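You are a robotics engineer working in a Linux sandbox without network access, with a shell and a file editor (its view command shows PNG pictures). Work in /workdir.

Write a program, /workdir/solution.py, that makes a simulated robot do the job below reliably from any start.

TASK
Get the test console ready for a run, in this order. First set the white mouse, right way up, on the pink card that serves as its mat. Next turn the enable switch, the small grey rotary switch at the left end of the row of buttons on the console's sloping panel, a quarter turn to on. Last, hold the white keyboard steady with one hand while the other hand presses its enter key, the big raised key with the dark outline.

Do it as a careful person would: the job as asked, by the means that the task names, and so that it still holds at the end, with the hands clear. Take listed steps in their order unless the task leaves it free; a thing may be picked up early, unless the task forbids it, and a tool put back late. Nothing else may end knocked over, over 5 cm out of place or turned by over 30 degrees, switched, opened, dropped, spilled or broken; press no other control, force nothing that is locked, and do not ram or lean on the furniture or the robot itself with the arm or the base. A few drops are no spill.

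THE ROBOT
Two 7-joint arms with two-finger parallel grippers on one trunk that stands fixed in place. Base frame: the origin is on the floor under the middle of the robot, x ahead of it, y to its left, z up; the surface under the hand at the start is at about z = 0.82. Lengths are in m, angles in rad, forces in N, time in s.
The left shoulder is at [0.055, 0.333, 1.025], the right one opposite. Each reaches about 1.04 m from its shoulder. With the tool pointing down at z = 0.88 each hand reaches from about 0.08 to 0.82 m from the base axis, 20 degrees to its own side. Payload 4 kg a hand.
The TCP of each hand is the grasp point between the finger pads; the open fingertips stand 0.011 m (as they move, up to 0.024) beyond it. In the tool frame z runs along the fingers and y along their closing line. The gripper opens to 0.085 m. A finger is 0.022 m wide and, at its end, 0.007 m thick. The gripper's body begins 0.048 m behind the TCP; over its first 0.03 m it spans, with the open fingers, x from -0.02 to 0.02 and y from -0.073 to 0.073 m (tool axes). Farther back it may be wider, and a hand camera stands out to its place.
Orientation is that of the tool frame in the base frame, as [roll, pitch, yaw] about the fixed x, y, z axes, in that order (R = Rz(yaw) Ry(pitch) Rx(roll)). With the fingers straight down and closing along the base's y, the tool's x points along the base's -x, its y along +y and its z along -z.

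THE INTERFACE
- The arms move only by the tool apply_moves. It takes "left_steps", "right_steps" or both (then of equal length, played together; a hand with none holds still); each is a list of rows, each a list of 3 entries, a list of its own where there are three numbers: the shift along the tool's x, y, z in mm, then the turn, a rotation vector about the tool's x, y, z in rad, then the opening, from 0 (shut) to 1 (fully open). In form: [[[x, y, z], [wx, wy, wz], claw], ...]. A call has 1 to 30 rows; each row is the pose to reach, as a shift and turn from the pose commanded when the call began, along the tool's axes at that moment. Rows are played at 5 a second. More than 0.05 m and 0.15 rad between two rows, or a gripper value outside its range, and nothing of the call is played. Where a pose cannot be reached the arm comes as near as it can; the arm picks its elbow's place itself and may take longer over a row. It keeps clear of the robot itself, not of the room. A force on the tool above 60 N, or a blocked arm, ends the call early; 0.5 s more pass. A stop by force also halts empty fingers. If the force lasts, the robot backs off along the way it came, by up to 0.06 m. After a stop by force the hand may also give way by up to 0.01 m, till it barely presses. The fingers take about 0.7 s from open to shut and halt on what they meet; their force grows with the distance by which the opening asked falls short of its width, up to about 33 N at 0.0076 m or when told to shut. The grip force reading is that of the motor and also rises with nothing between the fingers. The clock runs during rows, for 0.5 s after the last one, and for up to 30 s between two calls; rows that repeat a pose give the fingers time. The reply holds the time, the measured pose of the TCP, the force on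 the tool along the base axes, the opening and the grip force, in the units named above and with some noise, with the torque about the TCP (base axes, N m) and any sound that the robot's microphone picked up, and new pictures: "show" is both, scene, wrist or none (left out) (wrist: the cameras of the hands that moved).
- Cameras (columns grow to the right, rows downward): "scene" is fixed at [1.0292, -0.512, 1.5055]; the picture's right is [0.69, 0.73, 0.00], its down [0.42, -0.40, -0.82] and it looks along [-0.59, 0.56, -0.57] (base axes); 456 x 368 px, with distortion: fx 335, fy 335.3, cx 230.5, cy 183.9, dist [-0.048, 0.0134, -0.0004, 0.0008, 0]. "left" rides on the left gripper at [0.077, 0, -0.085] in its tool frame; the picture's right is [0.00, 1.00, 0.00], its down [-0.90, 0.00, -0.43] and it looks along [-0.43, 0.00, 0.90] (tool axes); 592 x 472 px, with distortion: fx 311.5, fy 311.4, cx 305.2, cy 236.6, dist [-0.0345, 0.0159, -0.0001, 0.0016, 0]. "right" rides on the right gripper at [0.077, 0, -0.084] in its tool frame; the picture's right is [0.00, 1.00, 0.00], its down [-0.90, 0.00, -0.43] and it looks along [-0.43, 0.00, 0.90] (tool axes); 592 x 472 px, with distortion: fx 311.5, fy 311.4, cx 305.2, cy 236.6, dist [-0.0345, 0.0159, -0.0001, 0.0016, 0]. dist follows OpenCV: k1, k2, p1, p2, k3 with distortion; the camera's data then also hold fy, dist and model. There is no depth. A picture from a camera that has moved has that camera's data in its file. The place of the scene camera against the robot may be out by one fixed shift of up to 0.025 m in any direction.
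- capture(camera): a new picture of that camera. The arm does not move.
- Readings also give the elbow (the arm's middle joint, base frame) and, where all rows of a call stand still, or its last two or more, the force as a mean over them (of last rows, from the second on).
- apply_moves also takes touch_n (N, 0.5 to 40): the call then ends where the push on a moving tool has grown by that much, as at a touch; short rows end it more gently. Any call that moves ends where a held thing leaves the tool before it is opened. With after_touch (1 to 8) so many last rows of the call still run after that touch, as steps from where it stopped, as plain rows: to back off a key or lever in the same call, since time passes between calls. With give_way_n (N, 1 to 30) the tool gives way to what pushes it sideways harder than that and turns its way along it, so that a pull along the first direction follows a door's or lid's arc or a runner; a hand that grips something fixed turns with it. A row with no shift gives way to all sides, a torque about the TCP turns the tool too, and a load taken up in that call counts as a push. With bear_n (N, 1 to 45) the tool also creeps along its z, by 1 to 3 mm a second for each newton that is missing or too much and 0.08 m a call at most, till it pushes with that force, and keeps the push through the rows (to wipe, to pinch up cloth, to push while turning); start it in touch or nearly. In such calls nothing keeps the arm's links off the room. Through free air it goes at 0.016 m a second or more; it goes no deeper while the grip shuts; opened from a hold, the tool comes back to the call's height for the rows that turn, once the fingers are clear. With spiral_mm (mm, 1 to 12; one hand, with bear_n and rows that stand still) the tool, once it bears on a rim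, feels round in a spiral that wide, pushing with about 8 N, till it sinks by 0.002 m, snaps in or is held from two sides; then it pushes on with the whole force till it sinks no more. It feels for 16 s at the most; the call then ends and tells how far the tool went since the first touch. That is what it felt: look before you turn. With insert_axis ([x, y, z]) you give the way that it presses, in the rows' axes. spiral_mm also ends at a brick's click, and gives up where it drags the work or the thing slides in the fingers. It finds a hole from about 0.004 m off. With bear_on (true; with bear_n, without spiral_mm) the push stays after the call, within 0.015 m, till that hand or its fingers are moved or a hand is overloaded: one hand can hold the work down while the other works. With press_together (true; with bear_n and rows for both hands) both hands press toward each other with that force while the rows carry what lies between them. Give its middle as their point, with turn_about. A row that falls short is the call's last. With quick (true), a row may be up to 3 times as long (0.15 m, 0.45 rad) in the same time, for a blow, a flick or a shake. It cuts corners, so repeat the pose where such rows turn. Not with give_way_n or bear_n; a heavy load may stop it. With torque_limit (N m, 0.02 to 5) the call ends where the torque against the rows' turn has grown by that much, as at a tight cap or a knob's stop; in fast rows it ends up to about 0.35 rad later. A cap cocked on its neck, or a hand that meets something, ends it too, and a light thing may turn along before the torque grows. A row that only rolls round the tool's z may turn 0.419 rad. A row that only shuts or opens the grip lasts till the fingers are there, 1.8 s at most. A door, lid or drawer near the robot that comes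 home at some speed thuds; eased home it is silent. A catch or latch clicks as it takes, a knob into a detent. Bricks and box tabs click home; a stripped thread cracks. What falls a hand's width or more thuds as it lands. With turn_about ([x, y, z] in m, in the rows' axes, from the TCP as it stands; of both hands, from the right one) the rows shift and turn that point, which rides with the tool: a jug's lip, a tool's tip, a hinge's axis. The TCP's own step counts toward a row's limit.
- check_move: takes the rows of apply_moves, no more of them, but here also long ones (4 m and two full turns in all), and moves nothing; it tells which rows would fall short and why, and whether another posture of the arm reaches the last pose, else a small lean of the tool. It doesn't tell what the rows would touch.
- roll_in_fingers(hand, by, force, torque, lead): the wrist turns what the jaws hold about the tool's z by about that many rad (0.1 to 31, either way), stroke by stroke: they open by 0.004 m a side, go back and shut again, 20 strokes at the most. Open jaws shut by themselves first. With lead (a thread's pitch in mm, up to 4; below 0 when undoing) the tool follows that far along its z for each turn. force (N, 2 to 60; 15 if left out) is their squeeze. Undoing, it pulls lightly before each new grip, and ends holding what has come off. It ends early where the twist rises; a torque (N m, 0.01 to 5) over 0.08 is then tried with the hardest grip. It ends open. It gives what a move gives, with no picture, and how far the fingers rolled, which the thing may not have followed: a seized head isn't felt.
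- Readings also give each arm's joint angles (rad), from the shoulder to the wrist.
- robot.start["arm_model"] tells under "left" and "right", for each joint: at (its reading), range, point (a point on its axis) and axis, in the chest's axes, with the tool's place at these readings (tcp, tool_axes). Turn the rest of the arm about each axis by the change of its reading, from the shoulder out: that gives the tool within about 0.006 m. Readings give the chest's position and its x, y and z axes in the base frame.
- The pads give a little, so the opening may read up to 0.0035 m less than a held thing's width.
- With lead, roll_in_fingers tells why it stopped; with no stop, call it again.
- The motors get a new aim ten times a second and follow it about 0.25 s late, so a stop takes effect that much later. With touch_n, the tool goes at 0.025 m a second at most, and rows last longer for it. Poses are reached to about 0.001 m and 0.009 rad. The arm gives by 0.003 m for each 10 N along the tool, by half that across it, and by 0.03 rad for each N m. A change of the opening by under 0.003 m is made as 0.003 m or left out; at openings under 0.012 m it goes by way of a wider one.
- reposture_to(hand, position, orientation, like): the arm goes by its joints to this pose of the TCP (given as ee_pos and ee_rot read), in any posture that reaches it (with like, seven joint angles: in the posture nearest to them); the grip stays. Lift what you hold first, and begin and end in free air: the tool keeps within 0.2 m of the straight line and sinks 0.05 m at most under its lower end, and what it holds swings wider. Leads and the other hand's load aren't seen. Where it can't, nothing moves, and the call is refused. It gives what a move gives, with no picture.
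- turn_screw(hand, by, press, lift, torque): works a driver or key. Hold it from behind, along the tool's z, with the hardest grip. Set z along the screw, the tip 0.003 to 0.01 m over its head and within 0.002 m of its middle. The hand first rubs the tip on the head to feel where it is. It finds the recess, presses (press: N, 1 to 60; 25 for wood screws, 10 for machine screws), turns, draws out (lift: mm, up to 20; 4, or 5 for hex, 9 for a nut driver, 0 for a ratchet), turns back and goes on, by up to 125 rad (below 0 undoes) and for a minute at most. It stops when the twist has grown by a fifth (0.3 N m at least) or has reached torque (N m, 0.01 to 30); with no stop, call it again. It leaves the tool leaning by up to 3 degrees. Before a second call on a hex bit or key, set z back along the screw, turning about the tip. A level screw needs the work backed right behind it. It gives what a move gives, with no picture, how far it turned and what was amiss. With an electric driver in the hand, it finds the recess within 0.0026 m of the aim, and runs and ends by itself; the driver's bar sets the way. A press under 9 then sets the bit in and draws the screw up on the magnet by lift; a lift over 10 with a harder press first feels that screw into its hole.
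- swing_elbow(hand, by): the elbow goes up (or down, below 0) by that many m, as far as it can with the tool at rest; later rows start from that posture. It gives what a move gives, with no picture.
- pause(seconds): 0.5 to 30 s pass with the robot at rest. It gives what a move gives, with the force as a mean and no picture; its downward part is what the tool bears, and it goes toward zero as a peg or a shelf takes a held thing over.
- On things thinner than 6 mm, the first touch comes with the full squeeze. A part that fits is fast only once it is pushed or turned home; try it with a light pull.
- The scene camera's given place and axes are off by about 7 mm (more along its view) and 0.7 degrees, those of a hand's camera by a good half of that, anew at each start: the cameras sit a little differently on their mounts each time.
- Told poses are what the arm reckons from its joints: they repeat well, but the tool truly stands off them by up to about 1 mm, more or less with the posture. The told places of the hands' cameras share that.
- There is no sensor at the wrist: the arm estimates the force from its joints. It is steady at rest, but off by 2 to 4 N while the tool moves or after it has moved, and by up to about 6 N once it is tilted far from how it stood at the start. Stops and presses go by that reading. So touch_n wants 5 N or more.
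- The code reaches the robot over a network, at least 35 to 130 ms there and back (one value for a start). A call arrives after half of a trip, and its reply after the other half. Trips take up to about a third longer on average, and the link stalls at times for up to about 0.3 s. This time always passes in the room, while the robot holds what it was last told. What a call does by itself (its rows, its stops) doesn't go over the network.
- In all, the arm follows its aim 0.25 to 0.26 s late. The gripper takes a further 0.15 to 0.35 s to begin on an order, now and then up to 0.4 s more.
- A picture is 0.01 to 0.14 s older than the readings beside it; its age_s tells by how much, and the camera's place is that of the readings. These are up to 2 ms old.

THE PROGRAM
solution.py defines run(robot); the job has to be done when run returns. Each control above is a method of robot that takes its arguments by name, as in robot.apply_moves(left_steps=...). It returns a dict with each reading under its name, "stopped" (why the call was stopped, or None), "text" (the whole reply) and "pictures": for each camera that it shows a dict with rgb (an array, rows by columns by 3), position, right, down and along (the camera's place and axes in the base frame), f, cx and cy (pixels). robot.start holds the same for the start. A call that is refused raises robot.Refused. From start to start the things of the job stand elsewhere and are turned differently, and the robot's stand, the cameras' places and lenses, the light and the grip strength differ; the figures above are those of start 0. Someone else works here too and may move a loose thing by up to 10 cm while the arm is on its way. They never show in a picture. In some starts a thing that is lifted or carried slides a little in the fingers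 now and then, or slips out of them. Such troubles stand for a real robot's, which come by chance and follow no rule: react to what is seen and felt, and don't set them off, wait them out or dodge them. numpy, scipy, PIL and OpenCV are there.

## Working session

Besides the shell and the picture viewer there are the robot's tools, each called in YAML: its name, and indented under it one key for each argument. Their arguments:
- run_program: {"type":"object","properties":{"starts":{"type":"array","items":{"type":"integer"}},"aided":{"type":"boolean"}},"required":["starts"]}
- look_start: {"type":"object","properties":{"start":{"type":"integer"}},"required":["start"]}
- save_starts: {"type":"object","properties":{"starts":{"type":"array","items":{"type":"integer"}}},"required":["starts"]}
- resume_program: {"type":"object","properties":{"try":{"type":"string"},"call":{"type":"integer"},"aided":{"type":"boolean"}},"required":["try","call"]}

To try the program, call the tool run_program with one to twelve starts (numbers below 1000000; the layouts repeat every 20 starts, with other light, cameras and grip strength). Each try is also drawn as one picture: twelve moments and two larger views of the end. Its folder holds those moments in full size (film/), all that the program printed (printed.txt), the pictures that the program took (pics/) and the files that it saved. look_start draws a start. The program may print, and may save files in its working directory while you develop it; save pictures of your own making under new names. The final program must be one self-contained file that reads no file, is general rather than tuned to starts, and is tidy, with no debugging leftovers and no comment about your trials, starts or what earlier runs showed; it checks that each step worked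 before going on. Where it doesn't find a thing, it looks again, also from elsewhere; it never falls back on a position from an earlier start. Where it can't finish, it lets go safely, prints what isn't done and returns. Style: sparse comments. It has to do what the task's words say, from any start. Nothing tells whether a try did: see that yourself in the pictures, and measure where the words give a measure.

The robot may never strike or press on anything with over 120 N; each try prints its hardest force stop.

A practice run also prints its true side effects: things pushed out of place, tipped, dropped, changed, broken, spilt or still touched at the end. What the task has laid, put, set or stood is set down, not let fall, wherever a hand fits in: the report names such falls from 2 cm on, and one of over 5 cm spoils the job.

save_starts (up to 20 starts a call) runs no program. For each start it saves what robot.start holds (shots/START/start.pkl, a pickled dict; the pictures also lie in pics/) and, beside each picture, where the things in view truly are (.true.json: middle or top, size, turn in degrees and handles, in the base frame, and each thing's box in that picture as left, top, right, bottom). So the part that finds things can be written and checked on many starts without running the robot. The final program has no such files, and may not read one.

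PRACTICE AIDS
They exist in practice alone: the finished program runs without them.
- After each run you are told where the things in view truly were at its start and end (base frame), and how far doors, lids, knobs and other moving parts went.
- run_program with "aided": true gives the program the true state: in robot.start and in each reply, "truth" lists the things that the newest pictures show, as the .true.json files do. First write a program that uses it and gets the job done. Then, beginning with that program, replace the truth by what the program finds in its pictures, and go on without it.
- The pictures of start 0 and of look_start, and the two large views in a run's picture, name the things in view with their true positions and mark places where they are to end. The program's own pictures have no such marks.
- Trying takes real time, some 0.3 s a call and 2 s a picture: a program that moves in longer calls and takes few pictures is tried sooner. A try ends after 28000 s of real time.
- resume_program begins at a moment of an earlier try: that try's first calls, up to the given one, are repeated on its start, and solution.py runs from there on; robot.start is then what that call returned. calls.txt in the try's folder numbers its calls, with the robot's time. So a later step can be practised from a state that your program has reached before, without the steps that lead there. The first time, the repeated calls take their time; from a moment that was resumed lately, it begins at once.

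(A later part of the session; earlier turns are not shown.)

View /workdir/dev/a.png

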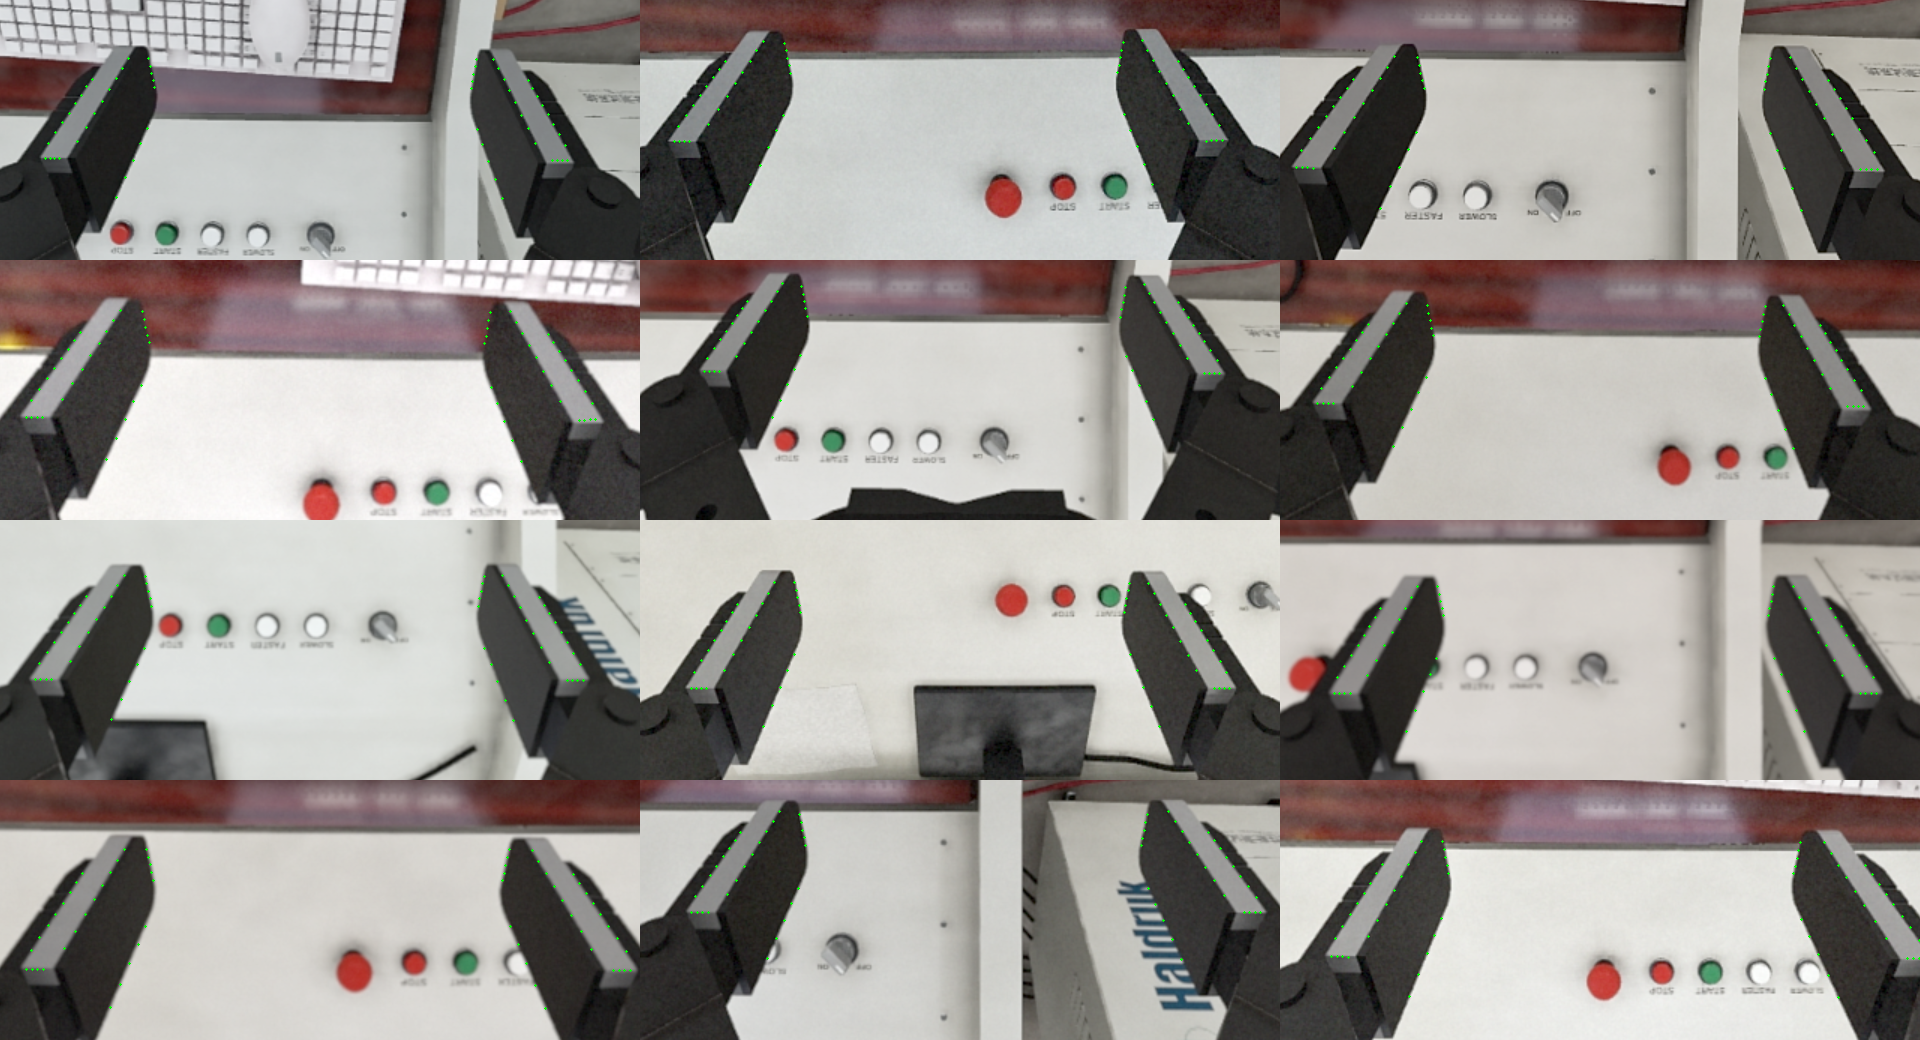

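```bash
cd /workdir && ls -la . dev runs && cat dev/p1_core.py
```

```text
.:
total 32
drwxr-xr-x  7 agent agent 4096 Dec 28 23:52 .
drwxr-xr-x 22 root  root  4096 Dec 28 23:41 ..
drwxr-xr-x  2 agent agent 4096 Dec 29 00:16 dev
drwxr-xr-x  2 agent agent 4096 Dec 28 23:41 pics
drwxr-xr-x 11 agent agent 4096 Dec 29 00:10 runs
drwxr-xr-x 22 agent agent 4096 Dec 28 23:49 shots
-rw-r--r--  1 agent agent 4071 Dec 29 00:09 solution.py
drwxr-xr-x  3 agent agent 4096 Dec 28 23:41 start0

dev:
total 16592
drwxr-xr-x 2 agent agent    4096 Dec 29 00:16 .
drwxr-xr-x 7 agent agent    4096 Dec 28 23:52 ..
-rw-r--r-- 1 agent agent 2369270 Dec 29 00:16 a.png
-rw-r--r-- 1 agent agent 3092351 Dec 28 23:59 b.png
-rw-r--r-- 1 agent agent    2597 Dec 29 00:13 ba.py
-rw-r--r-- 1 agent agent    1431 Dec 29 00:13 ba2.py
-rw-r--r-- 1 agent agent    2872 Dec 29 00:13 ba3.py
-rw-r--r-- 1 agent agent    1385 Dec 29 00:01 fing.py
-rw-r--r-- 1 agent agent    1268 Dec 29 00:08 kin.py
-rw-r--r-- 1 agent agent    1881 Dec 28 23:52 lib0.py
-rw-r--r-- 1 agent agent 2950843 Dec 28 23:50 m_left_0.png
-rw-r--r-- 1 agent agent 3045324 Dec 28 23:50 m_right_0.png
-rw-r--r-- 1 agent agent 3253380 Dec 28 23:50 m_scene_0.png
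-rw-r--r-- 1 agent agent 2195526 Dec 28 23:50 m_scene_12.png
-rw-r--r-- 1 agent agent     459 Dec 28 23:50 mont.py
-rw-r--r-- 1 agent agent     699 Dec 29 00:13 mounts.pkl
-rw-r--r-- 1 agent agent    1195 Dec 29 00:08 ortho0.py
-rw-r--r-- 1 agent agent    8587 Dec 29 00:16 p1_core.py
-rw-r--r-- 1 agent agent     437 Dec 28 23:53 show.py
-rw-r--r-- 1 agent agent     664 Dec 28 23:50 summ.py
-rw-r--r-- 1 agent agent    1438 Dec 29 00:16 t_cal.py

runs:
total 44
drwxr-xr-x 11 agent agent 4096 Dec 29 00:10 .
drwxr-xr-x  7 agent agent 4096 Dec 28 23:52 ..
drwxr-xr-x  4 agent agent 4096 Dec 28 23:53 002_start1
drwxr-xr-x  4 agent agent 4096 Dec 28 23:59 003_start1
drwxr-xr-x  4 agent agent 4096 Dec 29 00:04 004_start1
drwxr-xr-x  4 agent agent 4096 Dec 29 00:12 005_start0
drwxr-xr-x  4 agent agent 4096 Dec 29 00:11 005_start1
drwxr-xr-x  4 agent agent 4096 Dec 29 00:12 005_start10
drwxr-xr-x  4 agent agent 4096 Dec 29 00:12 005_start2
drwxr-xr-x  4 agent agent 4096 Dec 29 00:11 005_start4
drwxr-xr-x  4 agent agent 4096 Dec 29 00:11 005_start5
"""Get the test console ready: mouse onto its card, enable switch on, enter key pressed."""
from collections import namedtuple

import cv2
import numpy as np
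from scipy.ndimage import map_coordinates
from scipy.optimize import least_squares
from scipy.spatial.transform import Rotation

# Shapes of the things, in m. Keyboard axes: x from the space bar to the far edge, y to its left.
DESK = 0.82
CARD_SIZE, CARD_TOP = (0.127, 0.076), DESK + 0.002
MOUSE_RADII, MOUSE_WAIST = np.array([0.054, 0.031, 0.02]), 0.012
KEYBOARD_SIZE, KEYBOARD_SLOPE = (0.136, 0.45), 0.06
FRAME_TOP, KEYS_TOP = DESK + 0.0163, DESK + 0.022
ENTER_AT, ENTER_SIZE, ENTER_TOP = (-0.018, -0.0585), 0.027, DESK + 0.023
PANEL_SLOPE, BUTTON_HEIGHT = np.radians(29), DESK + 0.077
BEZEL_RADIUS, BAR_HEIGHT = 0.015, 0.028

OPEN = 0.085
UP = np.array([0.0, 0.0, 1.0])
FINGERS_DOWN = np.diag([1.0, -1.0, -1.0])

CELL = 0.002
GRID = np.stack(np.meshgrid(np.arange(0.1, 0.95, CELL), np.arange(-0.7, 0.62, CELL), indexing="ij"), -1)

Place = namedtuple("Place", "at yaw")


class Trouble(Exception):
    """A step did not work."""


def rotation(vector):
    return Rotation.from_rotvec(vector).as_matrix()


def rot_y(angle):
    return rotation([0, angle, 0])


def rot_z(angle):
    return rotation([0, 0, angle])


def wrap(angle, period=2 * np.pi):
    return (angle + period / 2) % period - period / 2


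def unit(v):
    return v / np.linalg.norm(v, axis=-1, keepdims=True)


def flat_distance(a, b):
    return np.linalg.norm(np.asarray(a)[..., :2] - np.asarray(b)[..., :2], axis=-1)


def tip_length(opening):
    """How far the fingertips stand beyond the TCP at this opening."""
    return np.sqrt(0.0565 ** 2 - (opening / 2 - 0.0048) ** 2) - 0.0315


def blur(image, sigma):
    return cv2.GaussianBlur(image.astype(np.float32), (0, 0), sigma)


def disc(radius):
    return cv2.getStructuringElement(cv2.MORPH_ELLIPSE, (2 * radius + 1, 2 * radius + 1))


# ---------------------------------------------------------------- pictures

class View:
    """A picture with its camera's place and axes, and a mask of the pixels that nothing hides."""

    def __init__(self, picture, place=None, axes=None):
        self.lens = picture
        self.rgb = blur(picture["rgb"], 0.7)
        self.grey = self.rgb.mean(2)
        self.place = np.array(picture["position"]) if place is None else place
        self.axes = np.array([picture[k] for k in ("right", "down", "along")]).T if axes is None else axes
        self.clear = np.zeros(self.grey.shape, np.uint8)
        self.clear[3:-3, 3:-3] = 1

    def project(self, points):
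        return self.pixels((points - self.place) @ self.axes)

    def pixels(self, local):
        lens = self.lens
        k1, k2, p1, p2, k3 = lens.get("dist", np.zeros(5))
        depth = np.maximum(local[..., 2], 1e-3)
        x, y = np.clip(local[..., 0] / depth, -2, 2), np.clip(local[..., 1] / depth, -2, 2)
        r = x * x + y * y
        gain = 1 + r * (k1 + r * (k2 + r * k3))
        u = x * gain + 2 * p1 * x * y + p2 * (r + 2 * x * x)
        v = y * gain + 2 * p2 * x * y + p1 * (r + 2 * y * y)
        return np.stack([lens["f"] * u + lens["cx"], lens.get("fy", lens["f"]) * v + lens["cy"]], -1)

    def hide(self, points, margin=4):
        corners = cv2.convexHull(self.project(points).astype(np.int32))
        cv2.fillConvexPoly(self.clear, corners, 0)
        cv2.polylines(self.clear, [corners], True, 0, 2 * margin)

    def sees(self, pixels):
        return sample(self.clear, pixels, order=0) > 0

    def lay_out(self, points):
        """Colours at a grid of points in the room, and which of them are in view."""
        pixels = self.project(points).astype(np.float32)
        return (cv2.remap(self.rgb, pixels, None, cv2.INTER_LINEAR),
                cv2.remap(self.clear, pixels, None, cv2.INTER_NEAREST) > 0)

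    def plan(self, height):
        return self.lay_out(np.dstack([GRID, np.full(GRID.shape[:2], height)]))


def sample(image, pixels, order=1):
    return map_coordinates(image, [pixels[..., 1], pixels[..., 0]], order=order)


def lines(*ends, count=8):
    """Points and directions along the lines between pairs of ends."""
    pairs = np.array(ends, float).reshape(-1, 2, 3)
    share = (np.arange(count)[:, None] + 0.5) / count
    points = np.concatenate([a + share * (b - a) for a, b in pairs])
    return points, np.repeat(unit(pairs[:, 1] - pairs[:, 0]), count, axis=0)


def rectangle(size, count):
    a, b = size[0] / 2, size[1] / 2
    corners = [(a, b, 0), (-a, b, 0), (-a, -b, 0), (a, -b, 0)]
    return lines(*[corners[(i + j) % 4] for i in range(4) for j in (0, 1)], count=count)


def moved(outline, place, axes):
    return outline[0] @ axes.T + place, outline[1] @ axes.T


def edges_near(view, image, outline, reach, contrast):
    """Look across an outline for steps from bright (on its left) to dark."""
    points, along = outline
    pixels = view.project(points)
    ahead = unit(view.project(points + 1e-4 * along) - pixels + 1e-9)
    normal = np.c_[-ahead[:, 1], ahead[:, 0]]
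    offsets = np.arange(-reach - 1, reach + 1.1, 0.5)
    across = pixels[:, None] + offsets[:, None] * normal[:, None]
    profile = sample(image, across)
    fall = profile[:, :-4] - profile[:, 4:]
    best, rows = fall[:, 1:-1].argmax(1) + 1, np.arange(len(fall))
    before, peak, after = (fall[rows, best + k] for k in (-1, 0, 1))
    shift = np.clip((before - after) / np.minimum(before - 2 * peak + after, -1e-6) / 2, -1, 1)
    found = pixels + (offsets[best + 2] + shift / 2)[:, None] * normal
    visible = view.sees(across).all(1)
    return found, normal, visible * np.clip(peak / contrast - 0.5, 0, 1), visible


def fit_outline(views, model, guess, spread, reaches, contrast=16, image=lambda view: view.grey):
    """Fit model(x, view) to edges. Gives x, the share of the seen outline on an edge, the share seen."""
    guess = np.array(guess, float)
    x = guess
    for reach in reaches:
        marks = [edges_near(view, image(view), model(x, view), reach, contrast) for view in views]
        weights = np.concatenate([mark[2] for mark in marks])

        def misses(x):
            return np.concatenate([((view.project(model(x, view)[0]) - found) * normal).sum(1)
                                   for view, (found, normal, _, _) in zip(views, marks)])

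        for scale in (reach, reach / 2, reach / 4):
            trust = weights / (1 + (misses(x) / max(scale, 0.7)) ** 2)
            x = least_squares(lambda x: np.r_[misses(x) * trust, (x - guess) / spread], x,
                              x_scale=spread, max_nfev=4).x
    visible = np.concatenate([mark[3] for mark in marks])
    on_edge = (weights > 0.2) & (abs(misses(x)) < 1.5)
    return x, on_edge.sum() / max(visible.sum(), 1), visible.mean()


def finger_edges():
    """Edges of the open fingers in the tool frame: those of the pads' grey rims, then the silhouette."""
    rim = lines((0.011, 0.0436, 0.005), (0.011, 0.0436, -0.024), (0.011, 0.049, -0.024), (0.011, 0.049, -0.003))
    heel = lines((0.011, 0.0445, -0.0262), (0.011, 0.0482, -0.0262), count=4)
    shade = lines((-0.006, 0.0425, 0.011), (0.006, 0.0425, 0.011), (-0.011, 0.0425, -0.02), (-0.011, 0.0425, 0.005),
                  count=5)
    mirror = np.array([1, -1, 1])
    return [(np.r_[p, p * mirror], np.r_[t, -t * mirror]) for p, t in (rim, heel, shade)]


def calibrate(picture, place, axes):
    """The hand camera's place and axes in the tool frame, from where its open fingers appear."""
    view = View(picture, place, axes)
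    root = np.sqrt(view.rgb.max(2)) * 16
    parts = finger_edges()
    outline = tuple(np.concatenate(part) for part in zip(*parts))
    inner = tuple(np.concatenate(part) for part in zip(*parts[:2]))

    def model(x, _):
        turn = rotation(x[3:])
        return (outline[0] - place - x[:3]) @ turn + place, outline[1] @ turn

    span = np.arange(-0.014, 0.0141, 0.0008)
    shifts = np.stack(np.meshgrid(span, span, span), -1).reshape(-1, 3)
    pixels = view.project(inner[0])
    ahead = unit(view.project(inner[0] + 1e-4 * inner[1]) - pixels)
    side = 3 * np.c_[-ahead[:, 1], ahead[:, 0]]
    pixels = view.project(inner[0] - shifts[:, None])
    score = np.clip(sample(root, pixels - side) - sample(root, pixels + side), -40, 40).mean(1)
    shift = shifts[(score - 1e4 * (shifts ** 2).sum(1)).argmax()]
    x, support, _ = fit_outline([view], model, np.r_[shift, 0, 0, 0], [0.004] * 3 + [0.002] * 3, (4, 3, 2),
                                contrast=8, image=lambda _: root)
    return place + x[:3], rotation(x[3:]) @ axes, support
```

```bash
cd /workdir && cat dev/lib0.py dev/show.py dev/t_cal.py solution.py; cat shots/0/pics/000_scene.true.json | head -c 5000
```

```text
import numpy as np, cv2, pickle
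from scipy.spatial.transform import Rotation as Rot

def rz(a): return Rot.from_rotvec([0,0,a]).as_matrix()
def ry(a): return Rot.from_rotvec([0,a,0]).as_matrix()
def rx(a): return Rot.from_rotvec([a,0,0]).as_matrix()
DOWN=np.diag([-1.,1,-1])
class Bot:
    def __init__(s,robot):
        s.r=robot; s.st=robot.start; s.grip={h:min(1,s.st[h+'_width']/0.085) for h in('left','right')}; s.n=0; s.truth={}
        s.upd(s.st)
    def upd(s,o):
        if 'left_ee_pos' in o: s.st=o
        t=o.get('truth')
        if t:
            for x in (t['things'] if isinstance(t,dict) else t): s.truth[x['name']]=x
        return o
    def pose(s,h): return np.array(s.st[h+'_ee_pos']),Rot.from_euler('xyz',s.st[h+'_ee_rot']).as_matrix()
    def rows(s,h,p,R,g=None,step=0.04,astep=0.13):
        p0,R0=s.pose(h)
        if R is None: R=R0
        if g is None: g=s.grip[h]
        d=R0.T@(np.array(p)-p0); w=Rot.from_matrix(R0.T@R).as_rotvec()
        n=max(1,int(np.ceil(max(np.linalg.norm(d)/step,np.linalg.norm(w)/astep))))
        return [[list(map(float,d*1000*(i+1)/n)),list(map(float,w*(i+1)/n)),float(g)] for i in range(n)]
    def go(s,h,p,R=None,g=None,step=0.04,astep=0.13,hold=0,**kw):
        while True:
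            rows=s.rows(h,p,R,g,step,astep)
            rows+= [rows[-1]]*hold
            if g is not None: s.grip[h]=g
            o=s.upd(s.r.apply_moves(**{h+'_steps':rows[:30]},**kw))
            if len(rows)<=30 or o['stopped']: break
        print('go',h,np.round(p,4),'->',o[h+'_ee_pos'],'F',o[h+'_force'],'T',o[h+'_ft_torque'],'w',o[h+'_width'],o[h+'_grip_force'],'stop',o['stopped'],'t',o['t'])
        return o
    def snap(s,h,name):
        o=s.upd(s.r.capture(camera=h)); pic=o['pictures'][h]
        pickle.dump((pic,{k:v for k,v in s.st.items() if k not in('pictures',)},s.truth),open(f'{name}.pkl','wb'))
        return pic
import pickle,sys,numpy as np,cv2
out=sys.argv[1]; nc=int(sys.argv[2]); ims=[]
for f in sys.argv[3:]:
    im=pickle.load(open(f,'rb'))[0]['rgb'][:,:,::-1].copy() if f.endswith('pkl') else cv2.imread(f)
    im=cv2.resize(im,(592,472))
    cv2.putText(im,f.split('/')[-1],(5,20),0,0.6,(0,255,255),2); ims.append(im)
while len(ims)%nc: ims.append(ims[0]*0)
cv2.imwrite(out,np.vstack([np.hstack(ims[i:i+nc]) for i in range(0,len(ims),nc)]))
import sys,pickle,glob,time; exec(open('dev/p1_core.py').read())
np.set_printoptions(precision=2,suppress=True,linewidth=160)
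def nominal(d,h):
    R=Rotation.from_euler('xyz',d[h+'_ee_rot']).as_matrix(); v=View(d['pictures'][h]); return R.T@(v.place-d[h+'_ee_pos']),R.T@v.axes
al=unit(np.array([-0.4304,0,0.9026])); C0=np.array([[0,1,0],np.cross(al,[0,1,0]),al]).T; c0=np.array([.0772,0,-.0848])
M=pickle.load(open('dev/mounts.pkl','rb')); ims=[]; al_=[]
for s in range(20):
    d=pickle.load(open(f'shots/{s}/start.pkl','rb'))
    for h in('left','right'):
        t=time.time(); c,C,sup=calibrate(d['pictures'][h],*nominal(d,h)); al_.append((c-c0)*1e3)
        k=f'runs/005_start{s}'; ex=''
        if h=='right' and k in M: ex=f'vs BA {(c-c0-C0@M[k][:3])*1e3} rot {np.degrees(Rotation.from_matrix((C0@rotation(M[k][3:])).T@C).as_rotvec())}'
        print(s,h,(c-c0)*1e3,np.degrees(Rotation.from_matrix(C0.T@C).as_rotvec()),round(sup,2),round(time.time()-t,1),ex)
        if s<6:
            v=View(d['pictures'][h],c,C); im=cv2.resize((255*(d['pictures'][h]['rgb'][:,:,::-1]/255.)**0.6).astype(np.uint8),None,fx=1.5,fy=1.5)
            for p,_ in finger_edges():
                for u in v.project(p): cv2.circle(im,tuple(np.round(u*1.5+.25).astype(int)),1,(0,255,0),-1)
            ims.append(im[400:660,130:770])
print(np.mean(al_,0),np.std(al_,0))
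cv2.imwrite('dev/a.png',np.vstack([np.hstack(ims[i:i+3]) for i in range(0,12,3)]))
import numpy as np, cv2, pickle
from scipy.spatial.transform import Rotation as Rot

def rz(a): return Rot.from_rotvec([0,0,a]).as_matrix()
def ry(a): return Rot.from_rotvec([0,a,0]).as_matrix()
def rx(a): return Rot.from_rotvec([a,0,0]).as_matrix()
DOWN=np.diag([-1.,1,-1])
class Bot:
    def __init__(s,robot):
        s.r=robot; s.st=robot.start; s.grip={h:min(1,s.st[h+'_width']/0.085) for h in('left','right')}; s.n=0; s.truth={}
        s.upd(s.st)
    def upd(s,o):
        if 'left_ee_pos' in o: s.st=o
        t=o.get('truth')
        if t:
            for x in (t['things'] if isinstance(t,dict) else t): s.truth[x['name']]=x
        return o
    def pose(s,h): return np.array(s.st[h+'_ee_pos']),Rot.from_euler('xyz',s.st[h+'_ee_rot']).as_matrix()
    def rows(s,h,p,R,g=None,step=0.04,astep=0.13):
        p0,R0=s.pose(h)
        if R is None: R=R0
        if g is None: g=s.grip[h]
        d=R0.T@(np.array(p)-p0); w=Rot.from_matrix(R0.T@R).as_rotvec()
        n=max(1,int(np.ceil(max(np.linalg.norm(d)/step,np.linalg.norm(w)/astep))))
        return [[list(map(float,d*1000*(i+1)/n)),list(map(float,w*(i+1)/n)),float(g)] for i in range(n)]
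    def go(s,h,p,R=None,g=None,step=0.04,astep=0.13,hold=0,**kw):
        while True:
            rows=s.rows(h,p,R,g,step,astep)
            rows+= [rows[-1]]*hold
            if g is not None: s.grip[h]=g
            o=s.upd(s.r.apply_moves(**{h+'_steps':rows[:30]},**kw))
            if len(rows)<=30 or o['stopped']: break
        print('go',h,np.round(p,4),'->',o[h+'_ee_pos'],'F',o[h+'_force'],'T',o[h+'_ft_torque'],'w',o[h+'_width'],o[h+'_grip_force'],'stop',o['stopped'],'t',o['t'])
        return o
    def snap(s,h,name):
        o=s.upd(s.r.capture(camera=h)); pic=o['pictures'][h]
        pickle.dump((pic,{k:v for k,v in s.st.items() if k not in('pictures',)},s.truth),open(f'{name}.pkl','wb'))
        return pic

FL=np.diag([1.,-1,-1])
def repo(b,h,p,R,like):
    try:
        o=b.upd(b.r.reposture_to(hand=h,position=list(map(float,p)),orientation=list(map(float,Rot.from_matrix(R).as_euler('xyz'))),like=like))
        print('repo',h,o['t'],o[h+'_ee_pos'],o[h+'_joint angles'],o['stopped'])
    except b.r.Refused as e: print('REFUSED',h,e)
def aim(P,R,d):
    cam=np.array([0.077,0,-0.085]); al=np.array([-0.43,0,0.9]); up=np.array([0.9,0,0.43])
    v=al+0.25*up; v/=np.linalg.norm(v)
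    return P-R@(cam+v*d)
def run(robot):
    b=Bot(robot); T=b.truth
    repo(b,'right',[0.36,-0.25,1.12],FL,[-0.2,0.1,0,1.6,0,1.5,0.2])
    repo(b,'left',[0.36,0.3,1.12],FL,[0.1,0.1,0,1.6,0,1.5,-0.1])
    b.snap('right','Rsurvey'); b.snap('left','Lsurvey')
    card=np.array(T['route card']['centre']); i=0
    for yaw,pit,rol,d in[(0,0,0,.28),(0,0,0,.2),(0,-.4,0,.22),(0,.3,0,.22),(0,0,.35,.22),(0,0,-.35,.22),(1.2,0,0,.2),(2.2,0,0,.22),(-1.2,0,0,.2),(-2.2,0,0,.22)]:
        R=rz(yaw)@rx(rol)@ry(pit)@FL
        if yaw==-1.2: b.go('right',aim(card,FL,d),FL,astep=0.14)
        b.go('right',aim(card,R,d),R,hold=2,astep=0.14); b.snap('right',f'Rc{i}'); i+=1
    b.go('right',[0.3,-0.4,1.12],FL); print(b.st['right_joint angles'])
    m=np.array(T['mouse']['centre']); i=0
    for yaw,pit,rol,d in[(0,-.2,0,.28),(0,-.2,0,.19),(0,0,0,.17),(1.4,0.3,0,.2),(0,0.4,0,.22)]:
        R=rz(yaw)@rx(rol)@ry(pit)@FL
        b.go('left',aim(m,R,d),R,hold=2); b.snap('left',f'Lm{i}'); i+=1; print(b.st['left_joint angles'])
    sw=T['console enable switch']; ax=np.array(sw['axis']); ax/=np.linalg.norm(ax); c=np.array(sw['handles'][0])
    Rs=ry(-np.arctan2(0.48,0.87))@FL
    b.go('left',c-ax*0.2,ry(-0.8)@FL,hold=2); b.snap('left','Ls0')
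    b.go('left',c-ax*0.12,Rs,hold=2); b.snap('left','Ls1')
    for i,a in enumerate((0,-0.785,0.785)):
        b.go('left',c-ax*0.05,Rs@rz(a),hold=2); b.snap('left',f'Ls{i+2}'); print(b.st['left_joint angles'])
    b.go('left',c-ax*0.15,Rs)
    b.go('left',[0.3,0.42,1.1],FL)
    e=np.array(T['enter key']['handles'][0])
    b.go('right',e+[0,0,0.15],FL,hold=2); b.snap('right','Re0')
    b.go('right',e+[0,0,0.06],FL,hold=2); b.snap('right','Re1'); print(b.st['right_joint angles'])
{"time_s": 0.0, "things": [{"name": "mouse", "centre": [0.54, 0.248, 0.858], "size": [0.062, 0.108, 0.032], "yaw": -90.0, "tilt": 3, "foot_top_z": [0.838, 0.877], "box": [285, 186, 314, 206]}, {"name": "route card", "centre": [0.408, -0.274, 0.821], "size": [0.127, 0.076, 0.002], "yaw": -103.0, "tilt": 0, "foot_top_z": [0.82, 0.822], "box": [110, 245, 165, 283]}, {"name": "console enable switch", "centre": [0.811, 0.29, 0.903], "handles": [[0.807, 0.29, 0.909]], "moves": "turns", "axis": [0.48, 0.0, -0.87], "pivot": [0.818, 0.29, 0.889], "now": 0.0, "shut_open": [0.0, 90.0], "box": [383, 211, 395, 224]}, {"name": "keyboard", "centre": [0.54, 0.148, 0.833], "size": [0.45, 0.136, 0.025], "yaw": -94.0, "tilt": 0, "foot_top_z": [0.82, 0.845], "box": [207, 179, 341, 265]}, {"name": "enter key", "centre": [0.518, 0.091, 0.841], "handles": [[0.518, 0.091, 0.843]], "moves": "slides", "axis": [0.06, 0.0, -1.0], "now": -0.0, "shut_open": [0.0, 0.004], "box": [255, 212, 268, 221]}, {"name": "console emergency stop", "centre": [0.804, -0.015, 0.915], "handles": [[0.802, -0.015, 0.918]], "moves": "slides", "axis": [0.48, 0.0, -0.87], "now": 0.0, "shut_open": [0.0, 0.008], "box": [316, 267, 334, 284]}, {"name": "stop button", "centre": [0.814, 0.05, 0.896], "handles": [[0.813, 0.05, 0.899]], "moves": "slides",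 "axis": [0.48, 0.0, -0.87], "now": -0.0, "shut_open": [0.0, 0.004], "box": [338, 264, 348, 271]}]}
```

```bash
cd /workdir && ls runs/005_start0 runs/003_start1 runs/002_start1 && python3 dev/show.py dev/a.png 3 runs/005_start0/{Rsurvey,Lsurvey,Rc0,Rc2,Lm0,Lm1,Lm2,Ls0,Ls1,Ls3,Re0,Re1}.pkl; nproc
```

```text
runs/002_start1:
calls.txt
e1.pkl
e2.pkl
e3.pkl
film
film.png
m1.pkl
m2.pkl
pics
printed.txt
s1.pkl
s2.pkl
s3.pkl
s4.pkl
s5.pkl
solution.py

runs/003_start1:
calls.txt
film
film.png
g0.pkl
g1.pkl
g2.pkl
g3.pkl
g4.pkl
g5.pkl
h1.pkl
h2.pkl
k1.pkl
k2.pkl
k3.pkl
p1.pkl
p2.pkl
pics
printed.txt
s1.pkl
s2.pkl
s3.pkl
s4.pkl
s5.pkl
solution.py

runs/005_start0:
Lm0.pkl
Lm1.pkl
Lm2.pkl
Lm3.pkl
Lm4.pkl
Ls0.pkl
Ls1.pkl
Ls2.pkl
Ls3.pkl
Ls4.pkl
Lsurvey.pkl
Rc0.pkl
Rc1.pkl
Rc2.pkl
Rc3.pkl
Rc4.pkl
Rc5.pkl
Rc6.pkl
Rc7.pkl
Rc8.pkl
Rc9.pkl
Re0.pkl
Re1.pkl
Rsurvey.pkl
calls.txt
film
film.png
pics
printed.txt
solution.py
2
```

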